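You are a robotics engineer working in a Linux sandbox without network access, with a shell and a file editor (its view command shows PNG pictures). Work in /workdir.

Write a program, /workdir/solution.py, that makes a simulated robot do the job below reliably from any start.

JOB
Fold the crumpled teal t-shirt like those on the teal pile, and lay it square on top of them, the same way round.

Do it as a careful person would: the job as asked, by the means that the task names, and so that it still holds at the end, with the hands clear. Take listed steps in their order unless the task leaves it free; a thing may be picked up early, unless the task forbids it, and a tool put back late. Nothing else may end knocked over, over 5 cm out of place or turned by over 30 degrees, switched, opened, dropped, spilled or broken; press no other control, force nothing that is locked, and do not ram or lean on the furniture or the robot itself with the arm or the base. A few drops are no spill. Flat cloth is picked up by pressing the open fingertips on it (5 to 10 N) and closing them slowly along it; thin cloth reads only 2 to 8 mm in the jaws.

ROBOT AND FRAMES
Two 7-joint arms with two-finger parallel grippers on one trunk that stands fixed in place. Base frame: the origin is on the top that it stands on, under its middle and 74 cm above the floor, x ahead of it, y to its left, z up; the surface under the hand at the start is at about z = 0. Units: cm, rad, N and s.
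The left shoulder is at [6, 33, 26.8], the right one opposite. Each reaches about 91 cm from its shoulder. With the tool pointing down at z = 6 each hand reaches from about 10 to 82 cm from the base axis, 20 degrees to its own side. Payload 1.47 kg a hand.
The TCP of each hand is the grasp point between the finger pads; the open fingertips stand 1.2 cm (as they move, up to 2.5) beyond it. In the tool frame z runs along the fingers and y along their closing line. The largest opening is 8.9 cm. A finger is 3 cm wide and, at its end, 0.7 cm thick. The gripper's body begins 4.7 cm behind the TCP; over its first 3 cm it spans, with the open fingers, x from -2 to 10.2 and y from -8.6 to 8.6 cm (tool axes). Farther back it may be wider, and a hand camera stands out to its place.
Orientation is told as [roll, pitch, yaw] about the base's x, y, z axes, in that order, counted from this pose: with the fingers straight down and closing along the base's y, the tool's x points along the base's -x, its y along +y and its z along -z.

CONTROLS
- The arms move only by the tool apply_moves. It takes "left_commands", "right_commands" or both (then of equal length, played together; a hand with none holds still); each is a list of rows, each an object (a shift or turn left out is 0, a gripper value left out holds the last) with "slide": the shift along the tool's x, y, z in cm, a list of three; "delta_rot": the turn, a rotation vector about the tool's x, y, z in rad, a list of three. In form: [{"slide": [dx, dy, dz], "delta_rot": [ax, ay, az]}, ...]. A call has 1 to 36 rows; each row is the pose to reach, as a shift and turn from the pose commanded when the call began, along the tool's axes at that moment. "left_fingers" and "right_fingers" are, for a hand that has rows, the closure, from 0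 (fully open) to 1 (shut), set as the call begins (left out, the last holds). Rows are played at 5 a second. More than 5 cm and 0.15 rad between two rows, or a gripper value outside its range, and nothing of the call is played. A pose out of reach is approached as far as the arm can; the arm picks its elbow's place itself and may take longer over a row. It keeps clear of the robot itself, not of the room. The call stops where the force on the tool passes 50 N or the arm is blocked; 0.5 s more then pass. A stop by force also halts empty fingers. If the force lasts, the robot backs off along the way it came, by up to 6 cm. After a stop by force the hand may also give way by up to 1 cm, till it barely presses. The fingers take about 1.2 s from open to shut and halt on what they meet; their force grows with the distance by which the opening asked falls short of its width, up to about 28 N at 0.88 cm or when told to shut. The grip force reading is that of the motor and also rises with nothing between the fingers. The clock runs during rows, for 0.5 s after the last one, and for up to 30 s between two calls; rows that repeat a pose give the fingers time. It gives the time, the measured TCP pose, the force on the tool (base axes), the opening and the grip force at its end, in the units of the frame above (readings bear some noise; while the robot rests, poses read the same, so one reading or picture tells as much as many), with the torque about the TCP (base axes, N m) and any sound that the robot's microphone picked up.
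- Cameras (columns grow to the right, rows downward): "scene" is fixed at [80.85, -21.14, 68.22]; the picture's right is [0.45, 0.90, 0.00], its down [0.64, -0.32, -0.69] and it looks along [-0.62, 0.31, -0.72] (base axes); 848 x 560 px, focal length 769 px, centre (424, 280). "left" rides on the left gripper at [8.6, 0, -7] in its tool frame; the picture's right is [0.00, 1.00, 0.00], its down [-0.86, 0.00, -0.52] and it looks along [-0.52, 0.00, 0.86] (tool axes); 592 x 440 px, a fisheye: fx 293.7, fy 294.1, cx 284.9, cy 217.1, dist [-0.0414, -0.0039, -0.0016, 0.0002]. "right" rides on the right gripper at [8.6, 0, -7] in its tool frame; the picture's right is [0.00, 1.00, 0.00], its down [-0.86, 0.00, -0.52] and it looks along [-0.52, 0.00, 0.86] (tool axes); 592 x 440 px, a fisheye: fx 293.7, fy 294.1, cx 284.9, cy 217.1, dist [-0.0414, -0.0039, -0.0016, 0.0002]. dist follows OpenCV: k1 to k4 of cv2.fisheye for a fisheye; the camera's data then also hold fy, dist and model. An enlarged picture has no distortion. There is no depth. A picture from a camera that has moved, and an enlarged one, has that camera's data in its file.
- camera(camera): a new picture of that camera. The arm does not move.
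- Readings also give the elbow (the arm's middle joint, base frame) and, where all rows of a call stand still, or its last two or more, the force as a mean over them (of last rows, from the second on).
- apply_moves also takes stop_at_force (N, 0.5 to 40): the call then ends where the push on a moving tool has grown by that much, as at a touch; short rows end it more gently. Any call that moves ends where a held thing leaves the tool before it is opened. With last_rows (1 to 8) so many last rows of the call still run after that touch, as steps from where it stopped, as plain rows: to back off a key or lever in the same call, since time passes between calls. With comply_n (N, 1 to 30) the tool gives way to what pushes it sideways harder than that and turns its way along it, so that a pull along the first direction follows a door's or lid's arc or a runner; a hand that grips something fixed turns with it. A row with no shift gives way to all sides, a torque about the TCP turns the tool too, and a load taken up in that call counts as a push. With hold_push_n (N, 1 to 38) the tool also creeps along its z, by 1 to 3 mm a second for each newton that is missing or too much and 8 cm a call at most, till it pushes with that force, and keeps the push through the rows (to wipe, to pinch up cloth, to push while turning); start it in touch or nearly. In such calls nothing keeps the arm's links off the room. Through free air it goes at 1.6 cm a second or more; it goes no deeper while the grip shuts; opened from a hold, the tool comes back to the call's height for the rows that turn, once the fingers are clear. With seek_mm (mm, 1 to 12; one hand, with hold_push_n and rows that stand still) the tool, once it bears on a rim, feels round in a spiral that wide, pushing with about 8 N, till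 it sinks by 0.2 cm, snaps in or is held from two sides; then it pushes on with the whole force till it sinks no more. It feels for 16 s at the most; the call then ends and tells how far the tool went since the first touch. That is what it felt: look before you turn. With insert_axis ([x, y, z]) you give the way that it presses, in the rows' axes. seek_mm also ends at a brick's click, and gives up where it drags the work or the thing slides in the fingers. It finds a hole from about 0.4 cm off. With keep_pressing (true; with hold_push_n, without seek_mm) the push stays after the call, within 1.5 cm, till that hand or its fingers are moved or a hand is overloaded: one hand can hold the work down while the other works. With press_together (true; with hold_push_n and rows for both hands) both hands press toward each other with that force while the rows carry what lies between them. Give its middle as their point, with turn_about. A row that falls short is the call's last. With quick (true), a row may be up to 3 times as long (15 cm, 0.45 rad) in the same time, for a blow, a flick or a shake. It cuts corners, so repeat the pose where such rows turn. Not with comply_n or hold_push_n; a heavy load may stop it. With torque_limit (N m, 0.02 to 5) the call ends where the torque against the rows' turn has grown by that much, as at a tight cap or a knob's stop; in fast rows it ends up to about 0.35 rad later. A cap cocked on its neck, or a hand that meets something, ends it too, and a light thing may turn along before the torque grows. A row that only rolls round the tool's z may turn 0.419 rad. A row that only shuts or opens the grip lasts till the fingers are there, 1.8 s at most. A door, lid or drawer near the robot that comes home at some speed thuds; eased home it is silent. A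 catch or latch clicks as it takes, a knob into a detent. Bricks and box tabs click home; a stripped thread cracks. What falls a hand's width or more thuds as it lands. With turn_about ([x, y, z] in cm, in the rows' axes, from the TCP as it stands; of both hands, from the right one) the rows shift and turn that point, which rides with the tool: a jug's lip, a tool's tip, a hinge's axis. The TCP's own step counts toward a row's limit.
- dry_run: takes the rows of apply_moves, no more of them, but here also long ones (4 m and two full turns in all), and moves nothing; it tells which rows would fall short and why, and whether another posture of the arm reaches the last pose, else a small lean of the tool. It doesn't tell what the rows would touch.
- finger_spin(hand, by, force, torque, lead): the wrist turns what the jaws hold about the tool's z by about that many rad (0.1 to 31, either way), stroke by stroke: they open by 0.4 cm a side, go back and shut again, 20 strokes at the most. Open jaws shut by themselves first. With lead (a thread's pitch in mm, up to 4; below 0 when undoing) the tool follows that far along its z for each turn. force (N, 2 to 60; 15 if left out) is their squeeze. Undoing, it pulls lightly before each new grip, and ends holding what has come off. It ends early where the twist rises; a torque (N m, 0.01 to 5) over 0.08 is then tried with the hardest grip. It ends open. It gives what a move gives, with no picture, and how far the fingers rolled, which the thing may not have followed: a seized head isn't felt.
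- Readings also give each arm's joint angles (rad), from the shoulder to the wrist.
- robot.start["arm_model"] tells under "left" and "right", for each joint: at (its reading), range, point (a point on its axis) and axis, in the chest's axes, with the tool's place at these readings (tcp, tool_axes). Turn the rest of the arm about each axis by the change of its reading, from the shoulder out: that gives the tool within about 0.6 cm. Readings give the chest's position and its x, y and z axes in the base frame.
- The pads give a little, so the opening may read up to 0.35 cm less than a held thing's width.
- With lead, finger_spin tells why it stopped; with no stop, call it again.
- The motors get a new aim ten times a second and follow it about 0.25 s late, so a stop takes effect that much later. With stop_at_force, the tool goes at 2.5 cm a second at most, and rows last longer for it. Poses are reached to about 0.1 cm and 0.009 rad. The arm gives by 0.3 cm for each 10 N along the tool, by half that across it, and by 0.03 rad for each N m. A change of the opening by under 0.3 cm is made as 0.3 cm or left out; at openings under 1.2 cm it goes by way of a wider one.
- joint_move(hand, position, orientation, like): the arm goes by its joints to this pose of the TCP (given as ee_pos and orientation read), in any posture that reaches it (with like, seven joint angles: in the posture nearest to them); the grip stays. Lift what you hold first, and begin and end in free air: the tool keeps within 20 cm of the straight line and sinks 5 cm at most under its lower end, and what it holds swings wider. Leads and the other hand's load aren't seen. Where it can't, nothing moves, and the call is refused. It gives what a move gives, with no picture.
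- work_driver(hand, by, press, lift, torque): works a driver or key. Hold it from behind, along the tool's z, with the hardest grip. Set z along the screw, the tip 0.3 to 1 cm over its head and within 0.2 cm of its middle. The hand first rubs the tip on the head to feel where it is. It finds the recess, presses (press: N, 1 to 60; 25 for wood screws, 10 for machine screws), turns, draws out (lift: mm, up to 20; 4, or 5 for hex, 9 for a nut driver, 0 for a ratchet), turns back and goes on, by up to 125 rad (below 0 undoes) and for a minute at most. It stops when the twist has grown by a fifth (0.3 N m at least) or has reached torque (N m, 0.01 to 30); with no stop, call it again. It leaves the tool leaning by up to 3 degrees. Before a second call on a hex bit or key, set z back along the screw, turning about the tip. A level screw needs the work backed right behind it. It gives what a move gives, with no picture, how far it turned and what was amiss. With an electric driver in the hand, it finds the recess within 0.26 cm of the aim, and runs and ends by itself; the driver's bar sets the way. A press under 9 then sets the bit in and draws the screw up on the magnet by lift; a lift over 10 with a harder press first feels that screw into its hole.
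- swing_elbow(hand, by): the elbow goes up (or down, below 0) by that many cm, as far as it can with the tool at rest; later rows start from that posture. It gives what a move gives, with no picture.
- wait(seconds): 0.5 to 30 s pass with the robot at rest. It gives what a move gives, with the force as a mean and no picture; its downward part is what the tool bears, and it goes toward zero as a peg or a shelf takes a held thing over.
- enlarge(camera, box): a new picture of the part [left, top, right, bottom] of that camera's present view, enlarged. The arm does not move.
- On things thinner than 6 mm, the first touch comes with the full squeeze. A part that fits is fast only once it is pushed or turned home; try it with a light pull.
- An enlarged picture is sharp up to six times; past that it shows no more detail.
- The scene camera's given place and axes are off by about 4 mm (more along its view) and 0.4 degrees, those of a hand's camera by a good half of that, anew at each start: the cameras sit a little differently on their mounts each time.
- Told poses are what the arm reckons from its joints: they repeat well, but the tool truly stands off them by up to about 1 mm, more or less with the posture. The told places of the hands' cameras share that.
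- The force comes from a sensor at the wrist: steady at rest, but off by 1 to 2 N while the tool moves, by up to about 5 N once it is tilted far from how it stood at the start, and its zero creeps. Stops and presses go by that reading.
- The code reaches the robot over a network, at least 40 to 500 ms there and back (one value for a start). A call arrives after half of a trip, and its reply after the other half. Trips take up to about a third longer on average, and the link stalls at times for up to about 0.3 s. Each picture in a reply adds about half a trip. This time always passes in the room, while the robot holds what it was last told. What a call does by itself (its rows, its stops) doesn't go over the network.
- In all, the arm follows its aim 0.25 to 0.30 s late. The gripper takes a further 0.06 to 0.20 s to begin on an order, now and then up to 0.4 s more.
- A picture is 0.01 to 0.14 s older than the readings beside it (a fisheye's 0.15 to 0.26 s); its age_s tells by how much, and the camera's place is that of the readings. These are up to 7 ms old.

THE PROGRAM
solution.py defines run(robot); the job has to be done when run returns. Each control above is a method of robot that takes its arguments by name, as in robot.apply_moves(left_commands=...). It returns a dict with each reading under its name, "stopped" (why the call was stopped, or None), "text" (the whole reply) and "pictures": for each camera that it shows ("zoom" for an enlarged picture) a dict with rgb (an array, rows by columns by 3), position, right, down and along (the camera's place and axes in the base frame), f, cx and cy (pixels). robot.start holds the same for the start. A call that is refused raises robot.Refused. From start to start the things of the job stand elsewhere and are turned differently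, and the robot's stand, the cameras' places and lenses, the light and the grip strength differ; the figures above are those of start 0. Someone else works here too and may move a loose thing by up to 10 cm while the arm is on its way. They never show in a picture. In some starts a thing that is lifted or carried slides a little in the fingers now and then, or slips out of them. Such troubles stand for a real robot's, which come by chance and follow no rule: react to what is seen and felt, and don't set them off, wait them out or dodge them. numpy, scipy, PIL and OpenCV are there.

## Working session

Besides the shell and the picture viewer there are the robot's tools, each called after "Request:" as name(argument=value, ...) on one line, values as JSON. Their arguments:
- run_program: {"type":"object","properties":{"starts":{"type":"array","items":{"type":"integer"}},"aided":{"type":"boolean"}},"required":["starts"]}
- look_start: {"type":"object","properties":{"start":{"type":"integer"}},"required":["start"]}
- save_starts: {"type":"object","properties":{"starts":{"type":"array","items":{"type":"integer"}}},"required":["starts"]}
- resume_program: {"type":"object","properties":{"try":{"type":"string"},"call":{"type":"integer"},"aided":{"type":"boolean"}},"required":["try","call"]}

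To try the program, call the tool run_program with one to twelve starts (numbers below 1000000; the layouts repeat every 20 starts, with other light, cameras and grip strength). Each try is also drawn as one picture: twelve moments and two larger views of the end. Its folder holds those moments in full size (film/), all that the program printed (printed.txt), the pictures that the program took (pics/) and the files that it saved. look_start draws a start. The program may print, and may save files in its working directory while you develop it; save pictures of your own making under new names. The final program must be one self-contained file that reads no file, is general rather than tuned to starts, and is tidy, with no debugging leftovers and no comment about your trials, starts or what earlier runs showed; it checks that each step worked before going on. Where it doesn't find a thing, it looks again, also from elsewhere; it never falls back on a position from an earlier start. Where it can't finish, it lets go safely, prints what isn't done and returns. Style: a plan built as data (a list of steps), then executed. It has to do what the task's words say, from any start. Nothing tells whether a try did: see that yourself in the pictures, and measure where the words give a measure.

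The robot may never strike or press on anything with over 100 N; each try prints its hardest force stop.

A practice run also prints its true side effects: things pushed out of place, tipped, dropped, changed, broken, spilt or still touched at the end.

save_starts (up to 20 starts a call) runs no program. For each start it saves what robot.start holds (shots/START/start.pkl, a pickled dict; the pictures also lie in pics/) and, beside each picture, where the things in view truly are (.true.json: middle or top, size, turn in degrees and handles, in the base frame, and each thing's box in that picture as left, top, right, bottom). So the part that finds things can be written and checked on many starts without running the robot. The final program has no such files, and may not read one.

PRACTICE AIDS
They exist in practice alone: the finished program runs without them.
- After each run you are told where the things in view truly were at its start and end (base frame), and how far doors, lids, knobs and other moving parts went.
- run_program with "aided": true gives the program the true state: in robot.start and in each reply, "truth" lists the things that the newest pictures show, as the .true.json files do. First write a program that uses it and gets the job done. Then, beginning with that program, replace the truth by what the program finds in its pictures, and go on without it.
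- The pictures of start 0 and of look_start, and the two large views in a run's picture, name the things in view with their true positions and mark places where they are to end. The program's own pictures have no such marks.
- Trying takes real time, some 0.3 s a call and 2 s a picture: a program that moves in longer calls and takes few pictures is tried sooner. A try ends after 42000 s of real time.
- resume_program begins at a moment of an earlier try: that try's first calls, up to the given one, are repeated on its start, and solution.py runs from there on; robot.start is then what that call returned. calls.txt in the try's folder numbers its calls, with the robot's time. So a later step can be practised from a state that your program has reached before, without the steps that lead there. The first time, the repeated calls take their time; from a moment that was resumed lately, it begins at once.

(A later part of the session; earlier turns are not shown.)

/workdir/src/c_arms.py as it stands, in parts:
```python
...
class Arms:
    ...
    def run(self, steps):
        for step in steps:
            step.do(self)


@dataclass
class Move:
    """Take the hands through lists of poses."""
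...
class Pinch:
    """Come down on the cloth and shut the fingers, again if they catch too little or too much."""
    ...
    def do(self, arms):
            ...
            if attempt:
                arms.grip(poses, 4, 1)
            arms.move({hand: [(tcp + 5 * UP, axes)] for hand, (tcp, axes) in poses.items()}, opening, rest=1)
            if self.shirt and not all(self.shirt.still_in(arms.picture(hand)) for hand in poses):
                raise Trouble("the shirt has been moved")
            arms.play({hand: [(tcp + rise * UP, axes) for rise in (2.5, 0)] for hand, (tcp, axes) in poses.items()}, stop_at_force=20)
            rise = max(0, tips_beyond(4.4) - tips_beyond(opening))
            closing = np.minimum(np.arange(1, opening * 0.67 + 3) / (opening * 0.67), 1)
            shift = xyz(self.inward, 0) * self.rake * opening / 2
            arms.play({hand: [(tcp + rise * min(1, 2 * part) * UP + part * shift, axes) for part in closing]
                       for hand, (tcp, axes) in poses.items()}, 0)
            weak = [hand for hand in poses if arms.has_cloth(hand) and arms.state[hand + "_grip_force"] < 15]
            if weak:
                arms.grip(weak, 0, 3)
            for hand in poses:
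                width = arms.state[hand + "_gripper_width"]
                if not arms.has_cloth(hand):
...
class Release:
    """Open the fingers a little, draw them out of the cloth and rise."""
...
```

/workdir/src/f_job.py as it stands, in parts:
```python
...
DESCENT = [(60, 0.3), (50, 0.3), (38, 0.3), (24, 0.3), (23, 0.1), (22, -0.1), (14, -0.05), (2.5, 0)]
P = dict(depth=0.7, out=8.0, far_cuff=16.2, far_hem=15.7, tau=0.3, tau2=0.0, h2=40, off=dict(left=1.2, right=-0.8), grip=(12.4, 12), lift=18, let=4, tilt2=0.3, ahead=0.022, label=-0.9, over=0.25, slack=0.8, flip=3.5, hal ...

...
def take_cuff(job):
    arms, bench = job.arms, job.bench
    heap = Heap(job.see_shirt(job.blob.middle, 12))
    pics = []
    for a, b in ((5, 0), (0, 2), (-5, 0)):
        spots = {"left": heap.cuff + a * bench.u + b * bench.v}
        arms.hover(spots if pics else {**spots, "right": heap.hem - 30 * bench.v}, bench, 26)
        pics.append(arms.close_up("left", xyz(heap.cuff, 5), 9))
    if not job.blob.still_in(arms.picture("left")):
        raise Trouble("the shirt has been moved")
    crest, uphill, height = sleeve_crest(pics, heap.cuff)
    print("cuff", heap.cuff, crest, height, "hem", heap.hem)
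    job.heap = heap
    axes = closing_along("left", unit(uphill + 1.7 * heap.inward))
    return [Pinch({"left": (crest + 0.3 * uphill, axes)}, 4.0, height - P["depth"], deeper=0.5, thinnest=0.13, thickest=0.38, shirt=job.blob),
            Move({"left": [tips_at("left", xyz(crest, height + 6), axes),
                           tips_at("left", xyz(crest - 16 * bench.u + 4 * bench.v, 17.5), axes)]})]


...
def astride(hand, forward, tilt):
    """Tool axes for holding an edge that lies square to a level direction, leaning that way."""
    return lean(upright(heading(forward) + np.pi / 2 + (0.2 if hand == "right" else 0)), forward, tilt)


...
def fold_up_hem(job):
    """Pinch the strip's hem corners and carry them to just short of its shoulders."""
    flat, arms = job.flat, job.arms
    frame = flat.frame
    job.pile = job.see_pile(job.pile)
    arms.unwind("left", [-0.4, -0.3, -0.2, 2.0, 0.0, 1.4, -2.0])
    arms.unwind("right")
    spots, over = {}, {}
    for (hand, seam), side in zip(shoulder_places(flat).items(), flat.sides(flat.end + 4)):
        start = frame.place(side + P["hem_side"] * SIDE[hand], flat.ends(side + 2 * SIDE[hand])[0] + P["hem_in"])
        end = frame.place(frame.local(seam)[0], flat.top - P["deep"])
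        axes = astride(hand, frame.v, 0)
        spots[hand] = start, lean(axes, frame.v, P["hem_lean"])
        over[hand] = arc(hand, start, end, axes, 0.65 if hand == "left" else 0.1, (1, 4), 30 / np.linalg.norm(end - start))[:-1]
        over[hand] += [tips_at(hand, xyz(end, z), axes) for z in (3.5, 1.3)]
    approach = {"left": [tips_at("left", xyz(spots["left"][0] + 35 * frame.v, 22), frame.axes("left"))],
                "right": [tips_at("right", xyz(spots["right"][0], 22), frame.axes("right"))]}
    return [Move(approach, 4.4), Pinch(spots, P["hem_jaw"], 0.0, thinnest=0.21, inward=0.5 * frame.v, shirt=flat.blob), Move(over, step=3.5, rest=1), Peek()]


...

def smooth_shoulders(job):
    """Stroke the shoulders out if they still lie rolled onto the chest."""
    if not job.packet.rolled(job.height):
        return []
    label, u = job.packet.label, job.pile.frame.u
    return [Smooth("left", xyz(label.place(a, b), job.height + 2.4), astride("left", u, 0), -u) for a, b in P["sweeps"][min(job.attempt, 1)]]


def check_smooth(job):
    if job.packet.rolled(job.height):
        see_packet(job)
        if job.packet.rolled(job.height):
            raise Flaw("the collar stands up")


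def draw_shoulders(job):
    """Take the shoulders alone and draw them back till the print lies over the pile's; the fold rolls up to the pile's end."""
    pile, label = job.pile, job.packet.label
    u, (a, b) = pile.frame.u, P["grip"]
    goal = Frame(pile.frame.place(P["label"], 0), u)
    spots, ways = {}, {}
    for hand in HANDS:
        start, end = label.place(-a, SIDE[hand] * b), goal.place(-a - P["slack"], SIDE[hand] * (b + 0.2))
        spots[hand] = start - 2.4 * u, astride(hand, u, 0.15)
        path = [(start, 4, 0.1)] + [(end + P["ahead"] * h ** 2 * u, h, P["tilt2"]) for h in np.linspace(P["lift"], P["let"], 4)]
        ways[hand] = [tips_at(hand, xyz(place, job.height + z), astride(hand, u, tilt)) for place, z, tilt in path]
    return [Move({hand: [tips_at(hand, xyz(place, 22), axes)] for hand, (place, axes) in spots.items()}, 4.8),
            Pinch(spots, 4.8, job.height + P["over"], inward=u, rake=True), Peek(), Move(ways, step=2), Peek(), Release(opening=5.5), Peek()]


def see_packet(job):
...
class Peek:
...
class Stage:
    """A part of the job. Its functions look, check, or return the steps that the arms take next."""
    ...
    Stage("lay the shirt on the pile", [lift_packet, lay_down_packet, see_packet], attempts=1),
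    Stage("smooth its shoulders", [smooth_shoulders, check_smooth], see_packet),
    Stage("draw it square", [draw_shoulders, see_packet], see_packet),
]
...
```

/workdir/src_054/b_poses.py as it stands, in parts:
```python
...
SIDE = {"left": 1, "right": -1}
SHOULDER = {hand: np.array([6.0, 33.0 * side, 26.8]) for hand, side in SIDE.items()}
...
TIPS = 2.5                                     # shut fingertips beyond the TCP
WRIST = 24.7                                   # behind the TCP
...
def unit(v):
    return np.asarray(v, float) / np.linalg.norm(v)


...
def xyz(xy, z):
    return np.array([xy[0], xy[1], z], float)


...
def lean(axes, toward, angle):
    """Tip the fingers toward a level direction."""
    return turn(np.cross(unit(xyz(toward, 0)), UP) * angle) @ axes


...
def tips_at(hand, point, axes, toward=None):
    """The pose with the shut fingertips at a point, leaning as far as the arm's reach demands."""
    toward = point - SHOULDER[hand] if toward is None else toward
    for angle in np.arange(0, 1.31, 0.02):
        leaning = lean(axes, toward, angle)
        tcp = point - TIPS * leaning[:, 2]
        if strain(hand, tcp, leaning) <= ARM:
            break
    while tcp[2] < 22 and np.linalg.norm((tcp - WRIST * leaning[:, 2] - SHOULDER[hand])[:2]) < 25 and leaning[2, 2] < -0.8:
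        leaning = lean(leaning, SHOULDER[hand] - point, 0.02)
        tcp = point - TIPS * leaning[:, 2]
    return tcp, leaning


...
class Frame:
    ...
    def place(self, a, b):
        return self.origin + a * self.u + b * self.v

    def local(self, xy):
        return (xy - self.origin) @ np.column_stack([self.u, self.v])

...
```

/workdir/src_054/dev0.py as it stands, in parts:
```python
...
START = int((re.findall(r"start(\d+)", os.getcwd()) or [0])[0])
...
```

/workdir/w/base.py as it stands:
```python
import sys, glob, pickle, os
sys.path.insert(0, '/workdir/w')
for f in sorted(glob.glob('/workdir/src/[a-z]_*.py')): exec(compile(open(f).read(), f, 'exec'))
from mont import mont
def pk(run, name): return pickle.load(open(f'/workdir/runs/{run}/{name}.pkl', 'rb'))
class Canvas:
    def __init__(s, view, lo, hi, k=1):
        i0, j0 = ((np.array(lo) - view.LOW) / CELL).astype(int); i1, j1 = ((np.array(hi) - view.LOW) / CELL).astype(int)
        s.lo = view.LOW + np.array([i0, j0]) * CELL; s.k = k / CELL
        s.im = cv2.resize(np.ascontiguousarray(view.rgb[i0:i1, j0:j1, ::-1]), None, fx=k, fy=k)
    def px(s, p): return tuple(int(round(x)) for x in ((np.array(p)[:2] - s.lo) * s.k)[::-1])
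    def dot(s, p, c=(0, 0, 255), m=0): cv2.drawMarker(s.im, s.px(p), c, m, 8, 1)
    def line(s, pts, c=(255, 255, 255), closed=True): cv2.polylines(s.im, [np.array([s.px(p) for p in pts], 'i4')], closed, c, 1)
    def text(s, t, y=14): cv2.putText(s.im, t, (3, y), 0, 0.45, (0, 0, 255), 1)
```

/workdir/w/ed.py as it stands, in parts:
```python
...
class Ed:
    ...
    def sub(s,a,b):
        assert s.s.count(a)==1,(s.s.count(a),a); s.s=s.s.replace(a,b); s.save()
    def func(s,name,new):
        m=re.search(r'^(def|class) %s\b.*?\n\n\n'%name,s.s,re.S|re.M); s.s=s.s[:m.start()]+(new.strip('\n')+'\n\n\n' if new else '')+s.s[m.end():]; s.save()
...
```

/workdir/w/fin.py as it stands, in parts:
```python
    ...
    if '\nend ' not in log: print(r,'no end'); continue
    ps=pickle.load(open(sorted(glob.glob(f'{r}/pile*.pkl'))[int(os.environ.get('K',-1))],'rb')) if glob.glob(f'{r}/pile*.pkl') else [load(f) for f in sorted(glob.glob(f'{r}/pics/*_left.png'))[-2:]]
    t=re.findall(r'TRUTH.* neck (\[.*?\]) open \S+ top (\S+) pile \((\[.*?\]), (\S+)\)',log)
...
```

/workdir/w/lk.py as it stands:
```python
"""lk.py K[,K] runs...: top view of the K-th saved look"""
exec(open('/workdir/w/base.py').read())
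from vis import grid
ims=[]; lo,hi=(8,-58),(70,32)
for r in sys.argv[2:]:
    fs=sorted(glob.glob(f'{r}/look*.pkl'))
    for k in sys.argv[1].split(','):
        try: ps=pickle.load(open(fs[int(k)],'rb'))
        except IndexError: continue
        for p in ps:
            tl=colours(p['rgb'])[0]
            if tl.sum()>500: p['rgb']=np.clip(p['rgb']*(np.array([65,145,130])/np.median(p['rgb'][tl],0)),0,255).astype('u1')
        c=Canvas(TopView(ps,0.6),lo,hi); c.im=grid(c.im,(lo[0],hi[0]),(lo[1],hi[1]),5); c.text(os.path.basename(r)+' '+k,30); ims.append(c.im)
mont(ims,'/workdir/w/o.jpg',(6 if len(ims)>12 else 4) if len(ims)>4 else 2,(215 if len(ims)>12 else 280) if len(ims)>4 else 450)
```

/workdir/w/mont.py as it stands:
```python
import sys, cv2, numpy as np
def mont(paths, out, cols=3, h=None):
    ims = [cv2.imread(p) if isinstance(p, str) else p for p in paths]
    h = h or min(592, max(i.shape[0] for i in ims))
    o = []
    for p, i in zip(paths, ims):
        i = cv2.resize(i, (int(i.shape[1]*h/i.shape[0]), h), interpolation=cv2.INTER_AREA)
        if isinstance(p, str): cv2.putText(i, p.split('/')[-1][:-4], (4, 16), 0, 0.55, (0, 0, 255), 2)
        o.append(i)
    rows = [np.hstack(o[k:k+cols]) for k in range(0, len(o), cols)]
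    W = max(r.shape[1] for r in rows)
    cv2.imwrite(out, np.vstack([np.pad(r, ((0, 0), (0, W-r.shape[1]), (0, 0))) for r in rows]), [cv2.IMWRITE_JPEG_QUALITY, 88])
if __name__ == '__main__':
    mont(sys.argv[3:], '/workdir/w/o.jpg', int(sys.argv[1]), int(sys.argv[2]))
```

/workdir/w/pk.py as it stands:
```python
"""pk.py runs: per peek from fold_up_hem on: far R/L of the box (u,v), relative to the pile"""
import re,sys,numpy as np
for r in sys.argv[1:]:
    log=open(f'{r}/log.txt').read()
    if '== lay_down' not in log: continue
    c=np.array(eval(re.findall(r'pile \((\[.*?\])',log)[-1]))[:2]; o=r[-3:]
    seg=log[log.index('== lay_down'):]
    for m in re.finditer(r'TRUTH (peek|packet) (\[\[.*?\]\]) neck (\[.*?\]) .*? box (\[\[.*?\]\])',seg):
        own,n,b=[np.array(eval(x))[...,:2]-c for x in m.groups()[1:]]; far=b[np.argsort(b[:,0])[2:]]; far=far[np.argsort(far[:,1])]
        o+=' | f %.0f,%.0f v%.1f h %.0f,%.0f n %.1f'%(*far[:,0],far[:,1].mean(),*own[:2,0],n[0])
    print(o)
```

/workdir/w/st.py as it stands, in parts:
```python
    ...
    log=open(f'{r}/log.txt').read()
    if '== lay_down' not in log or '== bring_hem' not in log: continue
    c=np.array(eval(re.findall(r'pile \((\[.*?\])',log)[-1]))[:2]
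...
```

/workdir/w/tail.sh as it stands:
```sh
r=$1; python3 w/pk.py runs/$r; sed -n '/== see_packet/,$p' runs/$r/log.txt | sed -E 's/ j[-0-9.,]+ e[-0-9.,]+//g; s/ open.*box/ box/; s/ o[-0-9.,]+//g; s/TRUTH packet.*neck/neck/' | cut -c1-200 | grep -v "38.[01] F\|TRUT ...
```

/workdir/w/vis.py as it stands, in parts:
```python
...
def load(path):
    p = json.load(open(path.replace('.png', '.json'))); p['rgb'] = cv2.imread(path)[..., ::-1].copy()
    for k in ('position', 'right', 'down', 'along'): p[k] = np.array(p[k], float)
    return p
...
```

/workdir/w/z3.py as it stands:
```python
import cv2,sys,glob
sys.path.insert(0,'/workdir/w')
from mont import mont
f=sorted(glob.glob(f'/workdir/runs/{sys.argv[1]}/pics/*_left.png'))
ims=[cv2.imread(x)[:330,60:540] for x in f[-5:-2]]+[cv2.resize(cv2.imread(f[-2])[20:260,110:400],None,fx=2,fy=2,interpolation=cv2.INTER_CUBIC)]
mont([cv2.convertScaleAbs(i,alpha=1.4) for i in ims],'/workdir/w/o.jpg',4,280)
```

```bash
cd /workdir; sh w/tail.sh 058_start219; cat > w/pl.py <<'E'
"""pl.py run...: all pile looks after the lay-down, zoomed"""
import cv2,sys,glob,pickle,re
sys.path.insert(0,'/workdir/w')
from mont import mont
ims=[]
for r in sys.argv[1:]:
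    log=open(r+'/log.txt').read()
    if '== lay_down' not in log: continue
    n=int(re.findall(r'#(\d+)',log[log.index('== lay_down'):])[0])
    for f in sorted(glob.glob(r+'/pile*.pkl')):
        if int(f[-7:-4])>n:
            im=cv2.convertScaleAbs(pickle.load(open(f,'rb'))[0]['rgb'][10:260,110:410,::-1],alpha=1.3); cv2.putText(im,r[-3:]+' '+f[-7:-4],(4,14),0,0.5,(0,0,255),1); ims.append(im)
mont(ims,'/workdir/w/o.jpg',6,250 if len(ims)<7 else 215)
E
python3 w/pl.py runs/058_start219
```

```text
219 | f 21,24 v-2.6 h 13,14 n 18.4 | f 17,18 v-1.4 h -12,-11 n -6.1 | f 17,18 v-1.4 h -14,-12 n -7.2 | f 17,18 v-1.4 h -14,-12 n -7.2 | f 15,17 v-1.5 h -14,-13 n -13.9 | f 15,17 v-1.5 h -13,-13 n -13.8 | f 17,18 v-0.2 h -10,-11 n -12.5
collar height 8.2 top 7.2
label [2.7  0.35] -2.1
   neck [36.2, 52.1, 7.8] box [[30.8, 36.7, 4.8], [60.1, 35.7, 6.3], [61.8, 62.7, 5.2], [32.6, 63.5, 4.5]] [46.4, 49.8, 5.4]
collar height 6.8 top 7.4
label [-0.83  0.52] -15.3
   neck [29.5, 53.4, 4.1] box [[26.6, 39.8, 5.0], [58.0, 36.4, 5.1], [60.8, 61.8, 7.0], [28.4, 61.8, 5.4]] [44.7, 49.8, 5.4]
#48 t=335 apply 30.5,65.3,11.8 F0.6,-0.3,0.3 w4.77 g0 | 24.2,41.6,12.0 F-0.2,1.2,0.3 w4.77 g0
#49 t=339 apply 30.4,65.3,6.9 F0.3,-0.5,0.7 w4.77 g0 | 24.3,41.6,7.1 F0.2,1.0,0.2 w4.77 g0
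#50 t=341 apply 32.8,65.4,6.9 F0.4,-0.9,-0.1 w0.0 g19 | 26.6,41.6,7.1 F-0.5,1.1,0.5 w0.19 g26
#51 t=343 apply 32.8,65.4,6.9 F0.3,-0.7,-0.2 w4.0 g0 | 26.6,41.6,7.2 F-0.3,1.1,0.5 w0.19 g26
#52 t=345 apply 30.7,65.3,11.6 F0.6,-0.2,0.2 w5.28 g0 | 26.6,41.6,7.2 F-0.2,1.1,0.5 w0.19 g26
#53 t=348 apply 30.6,65.3,6.7 F0.1,-0.3,0.4 w5.28 g0 | 26.6,41.6,7.2 F-0.3,1.1,0.5 w0.19 g26
#54 t=350 apply 33.3,65.4,6.8 F0.6,-0.7,-0.1 w0.0 g19 | 26.6,41.6,7.2 F-0.2,1.1,0.5 w0.19 g26
#55 t=351 apply 33.3,65.4,6.8 F0.7,-0.7,-0.1 w4.0 g0 | 26.6,41.6,7.2 F-0.3,1.0,0.5 w0.19 g26
#56 t=353 apply 31.0,65.4,11.5 F0.2,-0.4,0.0 w5.79 g0 | 26.6,41.6,7.1 F-0.2,1.1,0.4 w0.19 g26
#57 t=356 apply 31.0,65.4,6.5 F0.7,-0.4,0.4 w5.79 g0 | 26.6,41.6,7.2 F-0.3,1.1,0.4 w0.19 g25
#58 t=358 apply 33.8,65.3,6.7 F0.3,-0.8,0.5 w0.0 g21 | 26.6,41.6,7.2 F-0.1,1.1,0.4 w0.19 g26
#59 t=360 apply 33.8,65.3,6.7 F0.4,-0.6,0.6 w4.0 g0 | 26.6,41.6,7.2 F-0.1,1.0,0.4 w0.19 g26
#60 t=361 apply 31.2,65.4,11.3 F0.6,-0.4,0.4 w6.27 g0 | 26.6,41.6,7.1 F0.0,1.0,0.5 w0.19 g26
#61 t=364 apply 31.2,65.4,6.2 F0.6,-0.7,0.1 w6.27 g0 | 26.6,41.6,7.2 F0.0,1.1,0.4 w0.19 g26
#62 t=367 apply 34.4,65.3,6.6 F0.2,-0.5,0.6 w0.0 g19 | 26.6,41.6,7.2 F0.1,1.0,0.5 w0.19 g26
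SAY draw it square: the fingers did not catch the cloth
#63 t=374 apply 32.9,65.5,7.0 F0.4,-0.5,0.5 w0.0 g18 | 26.6,41.6,7.1 F-0.2,1.0,0.5 w0.19 g26
#64 t=377 apply 32.9,65.5,7.0 F0.5,-0.4,0.4 w4.99 g0 | 26.6,41.6,7.1 F-0.4,0.8,0.0 w5.04 g0
#65 t=379 apply 32.2,65.5,18.9 F0.2,-0.5,0.2 w4.99 g0 | 26.2,40.5,19.0 F0.1,1.1,-0.2 w5.04 g0
#66 t=382 apply 32.3,65.5,18.9 F0.4,-0.3,0.0 w4.99 g0 | 38.5,5.9,29.9 F-0.4,1.0,0.5 w5.04 g0
#69 t=387 apply 47.3,59.6,37.9 F0.1,-1.1,-0.4 w8.88 g0 | 38.5,6.0,29.9 F-0.3,1.3,0.5 w5.04 g0
collar height 6.6 top 7.2
label [-0.77  0.57] -14.6
   neck [29.6, 53.4, 4.1] box [[28.4, 61.8, 5.4], [30.1, 36.5, 4.2], [58.1, 36.4, 5.1], [60.8, 61.8, 7.0]] [44.8, 49.8, 5.4]
#72 t=394 apply 30.3,65.3,11.8 F0.4,-0.4,0.3 w4.8 g0 | 24.4,41.4,12.0 F0.0,1.3,0.0 w4.72 g0
#73 t=396 apply 30.4,65.3,6.9 F0.2,-0.4,0.3 w4.8 g0 | 24.3,41.5,7.1 F0.0,1.0,0.0 w4.72 g0
#74 t=399 apply 32.7,65.4,6.9 F0.2,-0.6,0.0 w0.0 g21 | 26.8,41.5,7.1 F0.0,1.2,0.0 w0.0 g19
#75 t=401 apply 32.7,65.4,6.9 F0.2,-0.6,0.0 w4.0 g0 | 26.8,41.5,7.1 F-0.3,1.2,-0.2 w4.0 g0
#76 t=402 apply 30.6,65.3,11.7 F0.4,-0.4,-0.4 w5.28 g0 | 24.6,41.5,11.9 F-0.1,1.3,-0.2 w5.28 g0
#77 t=405 apply 30.6,65.3,6.7 F0.1,-0.5,-0.2 w5.28 g0 | 24.7,41.5,6.9 F0.0,1.2,-0.3 w5.28 g0
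#78 t=407 apply 33.2,65.3,6.8 F0.2,-0.4,0.0 w0.0 g16 | 27.3,41.5,7.0 F0.0,1.2,-0.3 w0.0 g21
#79 t=409 apply 33.2,65.3,6.7 F0.1,-0.5,0.0 w4.0 g0 | 27.3,41.5,7.0 F-0.2,1.2,-0.3 w4.0 g0
#80 t=411 apply 30.8,65.3,11.5 F0.4,-0.4,-0.1 w5.79 g0 | 24.9,41.5,11.6 F0.1,1.2,-0.2 w5.79 g0
#81 t=414 apply 30.9,65.3,6.5 F0.1,-0.5,0.0 w5.79 g0 | 25.0,41.5,6.7 F0.0,1.1,-0.2 w5.79 g0
#82 t=416 apply 33.7,65.3,6.7 F0.5,-0.7,0.2 w0.0 g21 | 27.8,41.5,6.9 F-0.3,1.1,0.4 w0.0 g19
#83 t=418 apply 33.7,65.3,6.7 F0.4,-0.5,0.2 w4.0 g0 | 27.8,41.5,6.9 F-0.3,1.2,-0.2 w4.0 g0
#84 t=420 apply 31.1,65.3,11.3 F0.4,-0.6,0.2 w6.27 g0 | 25.1,41.5,11.5 F0.0,1.1,-0.5 w6.27 g0
#85 t=423 apply 31.1,65.3,6.2 F0.4,-0.4,0.2 w6.27 g0 | 25.2,41.5,6.5 F0.0,1.3,-0.5 w6.27 g0
#86 t=425 apply 34.3,65.3,6.6 F0.0,-0.7,0.1 w0.0 g19 | 28.3,41.6,6.8 F-0.2,1.1,0.4 w0.0 g20
SAY draw it square: the fingers did not catch the cloth
#87 t=428 apply 34.2,65.3,6.5 F0.3,-0.8,0.3 w4.99 g0 | 28.4,41.6,6.8 F-0.1,1.4,-0.5 w4.99 g0
#88 t=430 apply 33.7,65.3,18.5 F-0.1,-0.9,0.2 w4.99 g0 | 28.0,40.4,18.6 F0.0,1.2,-0.3 w4.99 g0
#89 t=433 apply 33.7,65.3,18.5 F0.0,-1.0,0.3 w4.99 g0 | 38.4,5.9,29.9 F-0.3,1.3,0.1 w4.99 g0
collar height 6.6 top 7.2
label [0.66 1.21] -12.4
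   neck [30.9, 53.6, 4.1] box [[29.5, 62.1, 5.2], [32.3, 37.3, 4.3], [60.1, 37.7, 5.1], [61.9, 63.1, 7.0]] [46.3, 50.6, 5.4]
#96 t=446 apply 31.2,65.7,11.8 F0.1,-0.6,0.9 w4.72 g0 | 26.1,41.4,12.1 F0.0,1.4,-0.5 w4.67 g0
#97 t=450 apply 31.1,65.6,6.9 F0.4,-0.6,0.5 w4.77 g0 | 26.2,41.5,7.1 F-0.1,1.3,-0.5 w4.67 g0
#98 t=452 apply 33.6,65.5,7.0 F0.2,-0.5,0.2 w0.0 g18 | 28.5,41.5,7.1 F0.0,1.2,-0.6 w0.0 g21
#99 t=454 apply 33.6,65.5,7.0 F0.3,-0.3,0.5 w4.0 g0 | 28.5,41.5,7.1 F-0.3,1.3,-0.7 w4.0 g0
#100 t=456 apply 31.4,65.6,11.7 F0.1,-0.6,0.4 w5.28 g0 | 26.5,41.5,11.9 F-0.1,1.2,-0.7 w5.28 g0
#101 t=459 apply 31.5,65.6,6.7 F0.4,-1.1,0.7 w5.28 g0 | 26.4,41.5,6.9 F0.0,1.4,-0.5 w5.28 g0
#102 t=461 apply 34.1,65.6,6.8 F0.2,-0.3,0.2 w0.0 g22 | 29.0,41.4,6.9 F-0.2,1.3,-0.6 w0.0 g16
#103 t=463 apply 34.0,65.6,6.8 F0.2,-0.3,0.1 w4.0 g0 | 29.0,41.4,6.9 F-0.3,1.3,-0.6 w4.0 g0
#104 t=465 apply 31.7,65.7,11.5 F0.4,-0.6,0.5 w5.79 g0 | 26.7,41.5,11.8 F-0.1,1.6,-0.5 w5.79 g0
#105 t=468 apply 31.7,65.5,6.5 F-0.1,-0.3,-0.1 w5.79 g0 | 26.6,41.5,6.6 F-0.6,1.5,-0.8 w5.79 g0
#106 t=470 apply 34.6,65.6,6.7 F0.4,-0.7,0.6 w0.0 g19 | 29.6,41.5,6.9 F-0.4,1.4,-0.7 w0.0 g21
#107 t=472 apply 34.6,65.6,6.7 F0.3,-0.6,0.5 w4.0 g0 | 29.6,41.5,7.0 F-0.4,1.4,-0.4 w4.0 g0
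#108 t=473 apply 31.9,65.6,11.3 F0.1,-0.6,0.5 w6.27 g0 | 27.0,41.5,11.4 F-0.2,1.5,-0.6 w6.27 g0
#109 t=476 apply 32.0,65.5,6.3 F0.4,-0.6,0.6 w6.27 g0 | 26.9,41.5,6.5 F-0.3,1.2,-0.3 w6.27 g0
#110 t=479 apply 35.1,65.6,6.6 F0.1,-0.5,0.4 w0.0 g19 | 30.0,41.6,6.8 F-0.4,1.4,-0.6 w0.0 g20
SAY Gave up: the fingers did not catch the cloth. Not done: draw it square.
#111 t=481 apply 35.1,65.6,6.6 F0.0,-0.6,0.4 w4.99 g0 | 30.1,41.6,6.8 F-0.3,1.4,-0.6 w4.96 g0
#112 t=483 apply 34.5,65.6,18.5 F0.3,-0.4,0.6 w4.99 g0 | 29.8,40.2,18.6 F-0.1,1.4,-0.8 w4.96 g0
#113 t=485 apply 34.5,65.6,18.5 F0.2,-0.4,0.5 w8.88 g0 | 29.7,40.3,18.6 F-0.3,1.4,-0.8 w8.88 g0
#114 t=487 apply 34.4,65.6,26.0 F0.2,-0.6,0.2 w8.88 g0 | 29.7,40.3,18.6 F-0.4,1.4,-0.8 w8.88 g0
#116 t=490 apply 34.5,65.6,32.0 F-0.1,-0.7,0.5 w8.88 g0 | 29.7,40.1,26.0 F-0.2,1.3,-0.8 w8.88 g0
```

View /workdir/w/o.jpg

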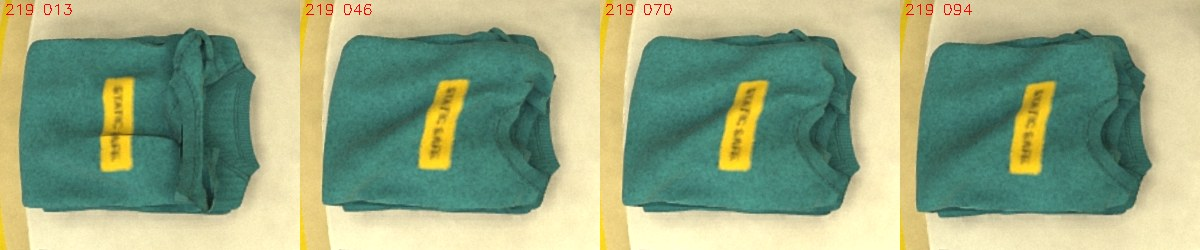

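```bash
cd /workdir/w && cat > x.py <<'E'
from ed import Ed
e=Ed('f_job.py')
e.func('smooth_shoulders',''); e.func('check_smooth','')
e.sub('''    Stage("smooth its shoulders", [smooth_shoulders, check_smooth], see_packet),\n''','')
e.sub('thinnest=0.21,','thinnest=0.13,')
e.sub('drop=27,','drop=28,'); e.sub('deep=10.2','deep=7.7')
e.func('draw_shoulders','''
def draw_shoulders(job):
    """Take the shoulders alone and draw them back till the print lies over the pile's; the fold rolls up to the pile's end."""
    frame, label = job.pile.frame, job.packet.label
    u, (a, b) = frame.u, P["grip"]
    spots, ways = {}, {}
    for hand, side in SIDE.items():
        start = frame.place(frame.local(label.place(-a, side * b))[0], side * b)
        end = frame.place(P["label"] - a, side * (b + 0.2))
        spots[hand] = start - 2.4 * u, astride(hand, u, 0.15)
        path = [(start, 4, 0.15)] + [(end + P["ahead"] * h ** 2 * u, h, P["tilt2"]) for h in np.linspace(P["lift"], P["let"], 4)]
        ways[hand] = [tips_at(hand, xyz(place, job.height + z), astride(hand, u, tilt)) for place, z, tilt in path]
    return [Move({hand: [tips_at(hand, xyz(place, 22), axes)] for hand, (place, axes) in spots.items()}, 4.8),
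            Pinch(spots, 4.8, job.height + P["over"], deeper=0.05, inward=2 * u, rake=True), Peek(), Move(ways, step=2), Release(opening=5.5)]
''')
e.sub('label=-0.9, over=0.25, slack=0.8','label=-1.7, over=0.25')
e=Ed('c_arms.py')
a=e.s.index('@dataclass\nclass Smooth:'); b=e.s.index('@dataclass\nclass Slide'); e.s=e.s[:a]+e.s[b:]
e.sub('shift = xyz(self.inward, 0) * self.rake * opening / 2','shift = xyz(unit(self.inward), 0) * opening / 2 if self.rake else 0')
e=Ed('b_poses.py')
e.sub('''    while tcp[2] < 22 and np.linalg.norm((tcp - WRIST * leaning[:, 2] - SHOULDER[hand])[:2]) < 25 and leaning[2, 2] < -0.8:
        leaning = lean(leaning, SHOULDER[hand] - point, 0.02)
        tcp = point - TIPS * leaning[:, 2]
''','''    for arm, shoulder in SHOULDER.items():
        room = 25 if arm == hand else 16
        while tcp[2] < 22 and np.linalg.norm((tcp - WRIST * leaning[:, 2] - shoulder)[:2]) < room and leaning[2, 2] < -0.8:
            leaning = lean(leaning, shoulder - point, 0.02)
            tcp = point - TIPS * leaning[:, 2]
''')
E
python3 x.py; cd ..; cat > w/v.py <<'E'
def vary():
    if START % 2: P["deep"] = 8.6
def resume2(job):
    pass
E
sh mk.sh; cat w/t8.py | head -40
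```

```text
exec(open('/workdir/w/fake.py').read())
Peek.do=lambda s,a:None
truth=lambda *a:None
_s=Fake.state
def st(s):
    d=_s(s); s.k=getattr(s,'k',0)+0.05
    for h in HANDS: d[h+'_gripper_width']+=s.k
    return d
Fake.state=st
Pinch.thickest=99
_p=print
def print(*a):
    if not str(a[0]).startswith('pins'): _p(*a)
def sp(job):
    job.pile.label=job.pile.frame; see_packet(job); job.packet=Pile(0,0,0,0,Frame(job.pile.frame.place(2,0),BASE.u)); return []
for r in ('039_start140','039_start141','039_start144','039_start147','039_start148','035_start132'):
    job=at(r,'bring_hem_nearer',4,r[-3:] in sys.argv); job.bench.origin[1]=min(job.bench.origin[1],26)
    for f in (bring_hem_nearer,fold_up_hem,lift_packet,lay_down_packet,smooth_shoulders):
        job.arms.robot.reset(); job.arms.robot.k=0
        try: job.arms.run(f(job))
        except Trouble as e: print(e)
        if f is bring_hem_nearer:
            fl=job.flat; c=job.carry; fl.points[:,1]*=(67-c)/67; fl.end+=c
        print(r[-3:],job.pile.frame.origin,f.__name__[:9],job.arms.robot.report())
for r in ('039_start140','039_start141'):
  for a in (0,1):
    job=at(r,'lay_out',1); job.attempt=a; job.span=55; job.arms.run(lay_out(job)); print(job.arms.robot.report())
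```

```bash
cd /workdir && sed -i 's/lay_down_packet,smooth_shoulders/lay_down_packet,sp,draw_shoulders/; s/job.pile.label=job.pile.frame; see_packet(job);/job.height=3.9;/; s/place(2,0)/place(5,0)/' w/t8.py && python3 w/t8.py 2>&1 | grep -v "bring\|fold_up\| sp " | cut -c1-200
```

```text
carry 14
Traceback (most recent call last):
  File "/workdir/w/t8.py", line 20, in <module>
    try: job.arms.run(f(job))
                      ~^^^^^
  File "/workdir/src/c_arms.py", line 86, in unwind
    with suppress(Trouble, self.robot.Refused):
                           ^^^^^^^^^^^^^^^^^^
AttributeError: 'Fake' object has no attribute 'Refused'
```

```bash
cd /workdir && echo "Fake.Refused=KeyError" >> w/fake.py && python3 w/t8.py 2>&1 | grep -v "bring\|fold_up\| sp \|carry" | cut -c1-200 | head -18
```

```text
140 [47. 45.] lift_pack gap 11.8 cam cam res 0.0 | l j2 0.1 j4 2.9 j6 0.3 j7 -1.2..1.0 | r j2 0.5 j4 1.2 j6 0.8 j7 0.4..2.4
140 [47. 45.] lay_down_ gap 15.1 cam hand res 0.0 | l j2 1.2 j4 2.6 j6 1.5 j7 -1.4..-1.2 | r j2 0.6 j4 1.4 j6 -0.0 j7 2.5..3.1
140 [47. 45.] draw_shou gap 15.8 cam hand res 0.0 | l j2 1.5 j4 2.7 j6 1.6 j7 -1.5..-1.3 | r j2 0.8 j4 1.1 j6 1.0 j7 2.5..2.7
141 [42. 35.] lift_pack gap 12.3 cam hand res 0.0 | l j2 -0.4 j4 2.8 j6 0.3 j7 -0.9..1.1 | r j2 0.4 j4 1.6 j6 0.7 j7 0.3..2.4
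141 [42. 35.] lay_down_ gap 14.8 cam hand res 0.0 | l j2 1.4 j4 2.8 j6 1.7 j7 -1.2..-0.9 | r j2 0.4 j4 1.7 j6 0.7 j7 2.3..2.7
141 [42. 35.] draw_shou gap 15.3 cam hand res 0.0 | l j2 1.7 j4 2.8 j6 1.8 j7 -1.2..-1.0 | r j2 0.4 j4 1.8 j6 0.8 j7 2.5..2.8
144 [47. 50.] lift_pack gap 11.6 cam cam res 0.0 | l j2 -0.7 j4 2.9 j6 0.4 j7 -2.2..0.5 | r j2 0.5 j4 1.3 j6 0.8 j7 0.5..2.5
144 [47. 50.] lay_down_ gap 16.6 cam hand res 0.0 | l j2 -0.3 j4 2.6 j6 0.4 j7 -2.9..-2.2 | r j2 0.6 j4 1.4 j6 -0.1 j7 2.5..3.1
144 [47. 50.] draw_shou gap 17.0 cam hand res 0.0 | l j2 -0.4 j4 2.6 j6 0.5 j7 -2.8..-2.4 | r j2 0.8 j4 1.0 j6 0.8 j7 2.4..2.6
147 [47. 35.] lift_pack gap 12.5 cam hand res 0.0 | l j2 -0.5 j4 2.8 j6 0.3 j7 -1.9..0.7 | r j2 0.4 j4 1.6 j6 0.7 j7 0.3..2.3
147 [47. 35.] lay_down_ gap 14.8 cam hand res 0.0 | l j2 -0.6 j4 2.9 j6 0.2 j7 -2.4..-1.9 | r j2 0.4 j4 1.6 j6 0.5 j7 2.3..2.6
147 [47. 35.] draw_shou gap 15.1 cam hand res 0.0 | l j2 -0.8 j4 3.0 j6 0.4 j7 -2.3..-2.1 | r j2 0.4 j4 1.7 j6 0.8 j7 2.4..2.7
148 [42. 50.] lift_pack gap 11.8 cam cam res 0.0 | l j2 0.1 j4 2.9 j6 0.4 j7 -1.3..1.1 | r j2 0.5 j4 1.3 j6 0.8 j7 0.5..2.6
148 [42. 50.] lay_down_ gap 16.2 cam hand res 0.0 | l j2 1.4 j4 2.5 j6 1.7 j7 -1.6..-1.3 | r j2 0.6 j4 1.4 j6 -0.1 j7 2.6..3.1
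148 [42. 50.] draw_shou gap 16.1 col fore res 0.3 | l j2 1.7 j4 2.6 j6 1.8 j7 -1.7..-1.4 | r j2 0.8 j4 1.0 j6 0.9 j7 2.5..2.7
132 [37. 45.] lift_pack gap 11.3 cam cam res 0.0 | l j2 0.2 j4 2.9 j6 0.4 j7 -1.1..1.1 | r j2 0.5 j4 1.2 j6 0.8 j7 0.4..2.6
132 [37. 45.] lay_down_ gap 14.8 cam hand res 0.0 | l j2 1.5 j4 2.8 j6 1.7 j7 -1.6..-1.1 | r j2 0.5 j4 1.3 j6 0.4 j7 2.6..2.9
132 [37. 45.] draw_shou gap 15.4 cam hand res 0.0 | l j2 1.7 j4 2.8 j6 1.8 j7 -1.7..-1.4 | r j2 0.7 j4 1.1 j6 1.1 j7 2.7..2.7
```

```bash
cd /workdir && ls runs/054_start206/*.pkl runs/054_start209/*.pkl | xargs -n1 basename | tr '\n' ' '; python3 w/lk.py 1,2,3,4 runs/054_start206 runs/054_start209
```

```text
look012.pkl look043.pkl look052.pkl look057.pkl look082.pkl look094.pkl look104.pkl look117.pkl mid037.pkl pile009.pkl pile122.pkl pile174.pkl look012.pkl look043.pkl look052.pkl look057.pkl look081.pkl look093.pkl look103.pkl look116.pkl mid037.pkl pile009.pkl pile120.pkl pile170.pkl 
```

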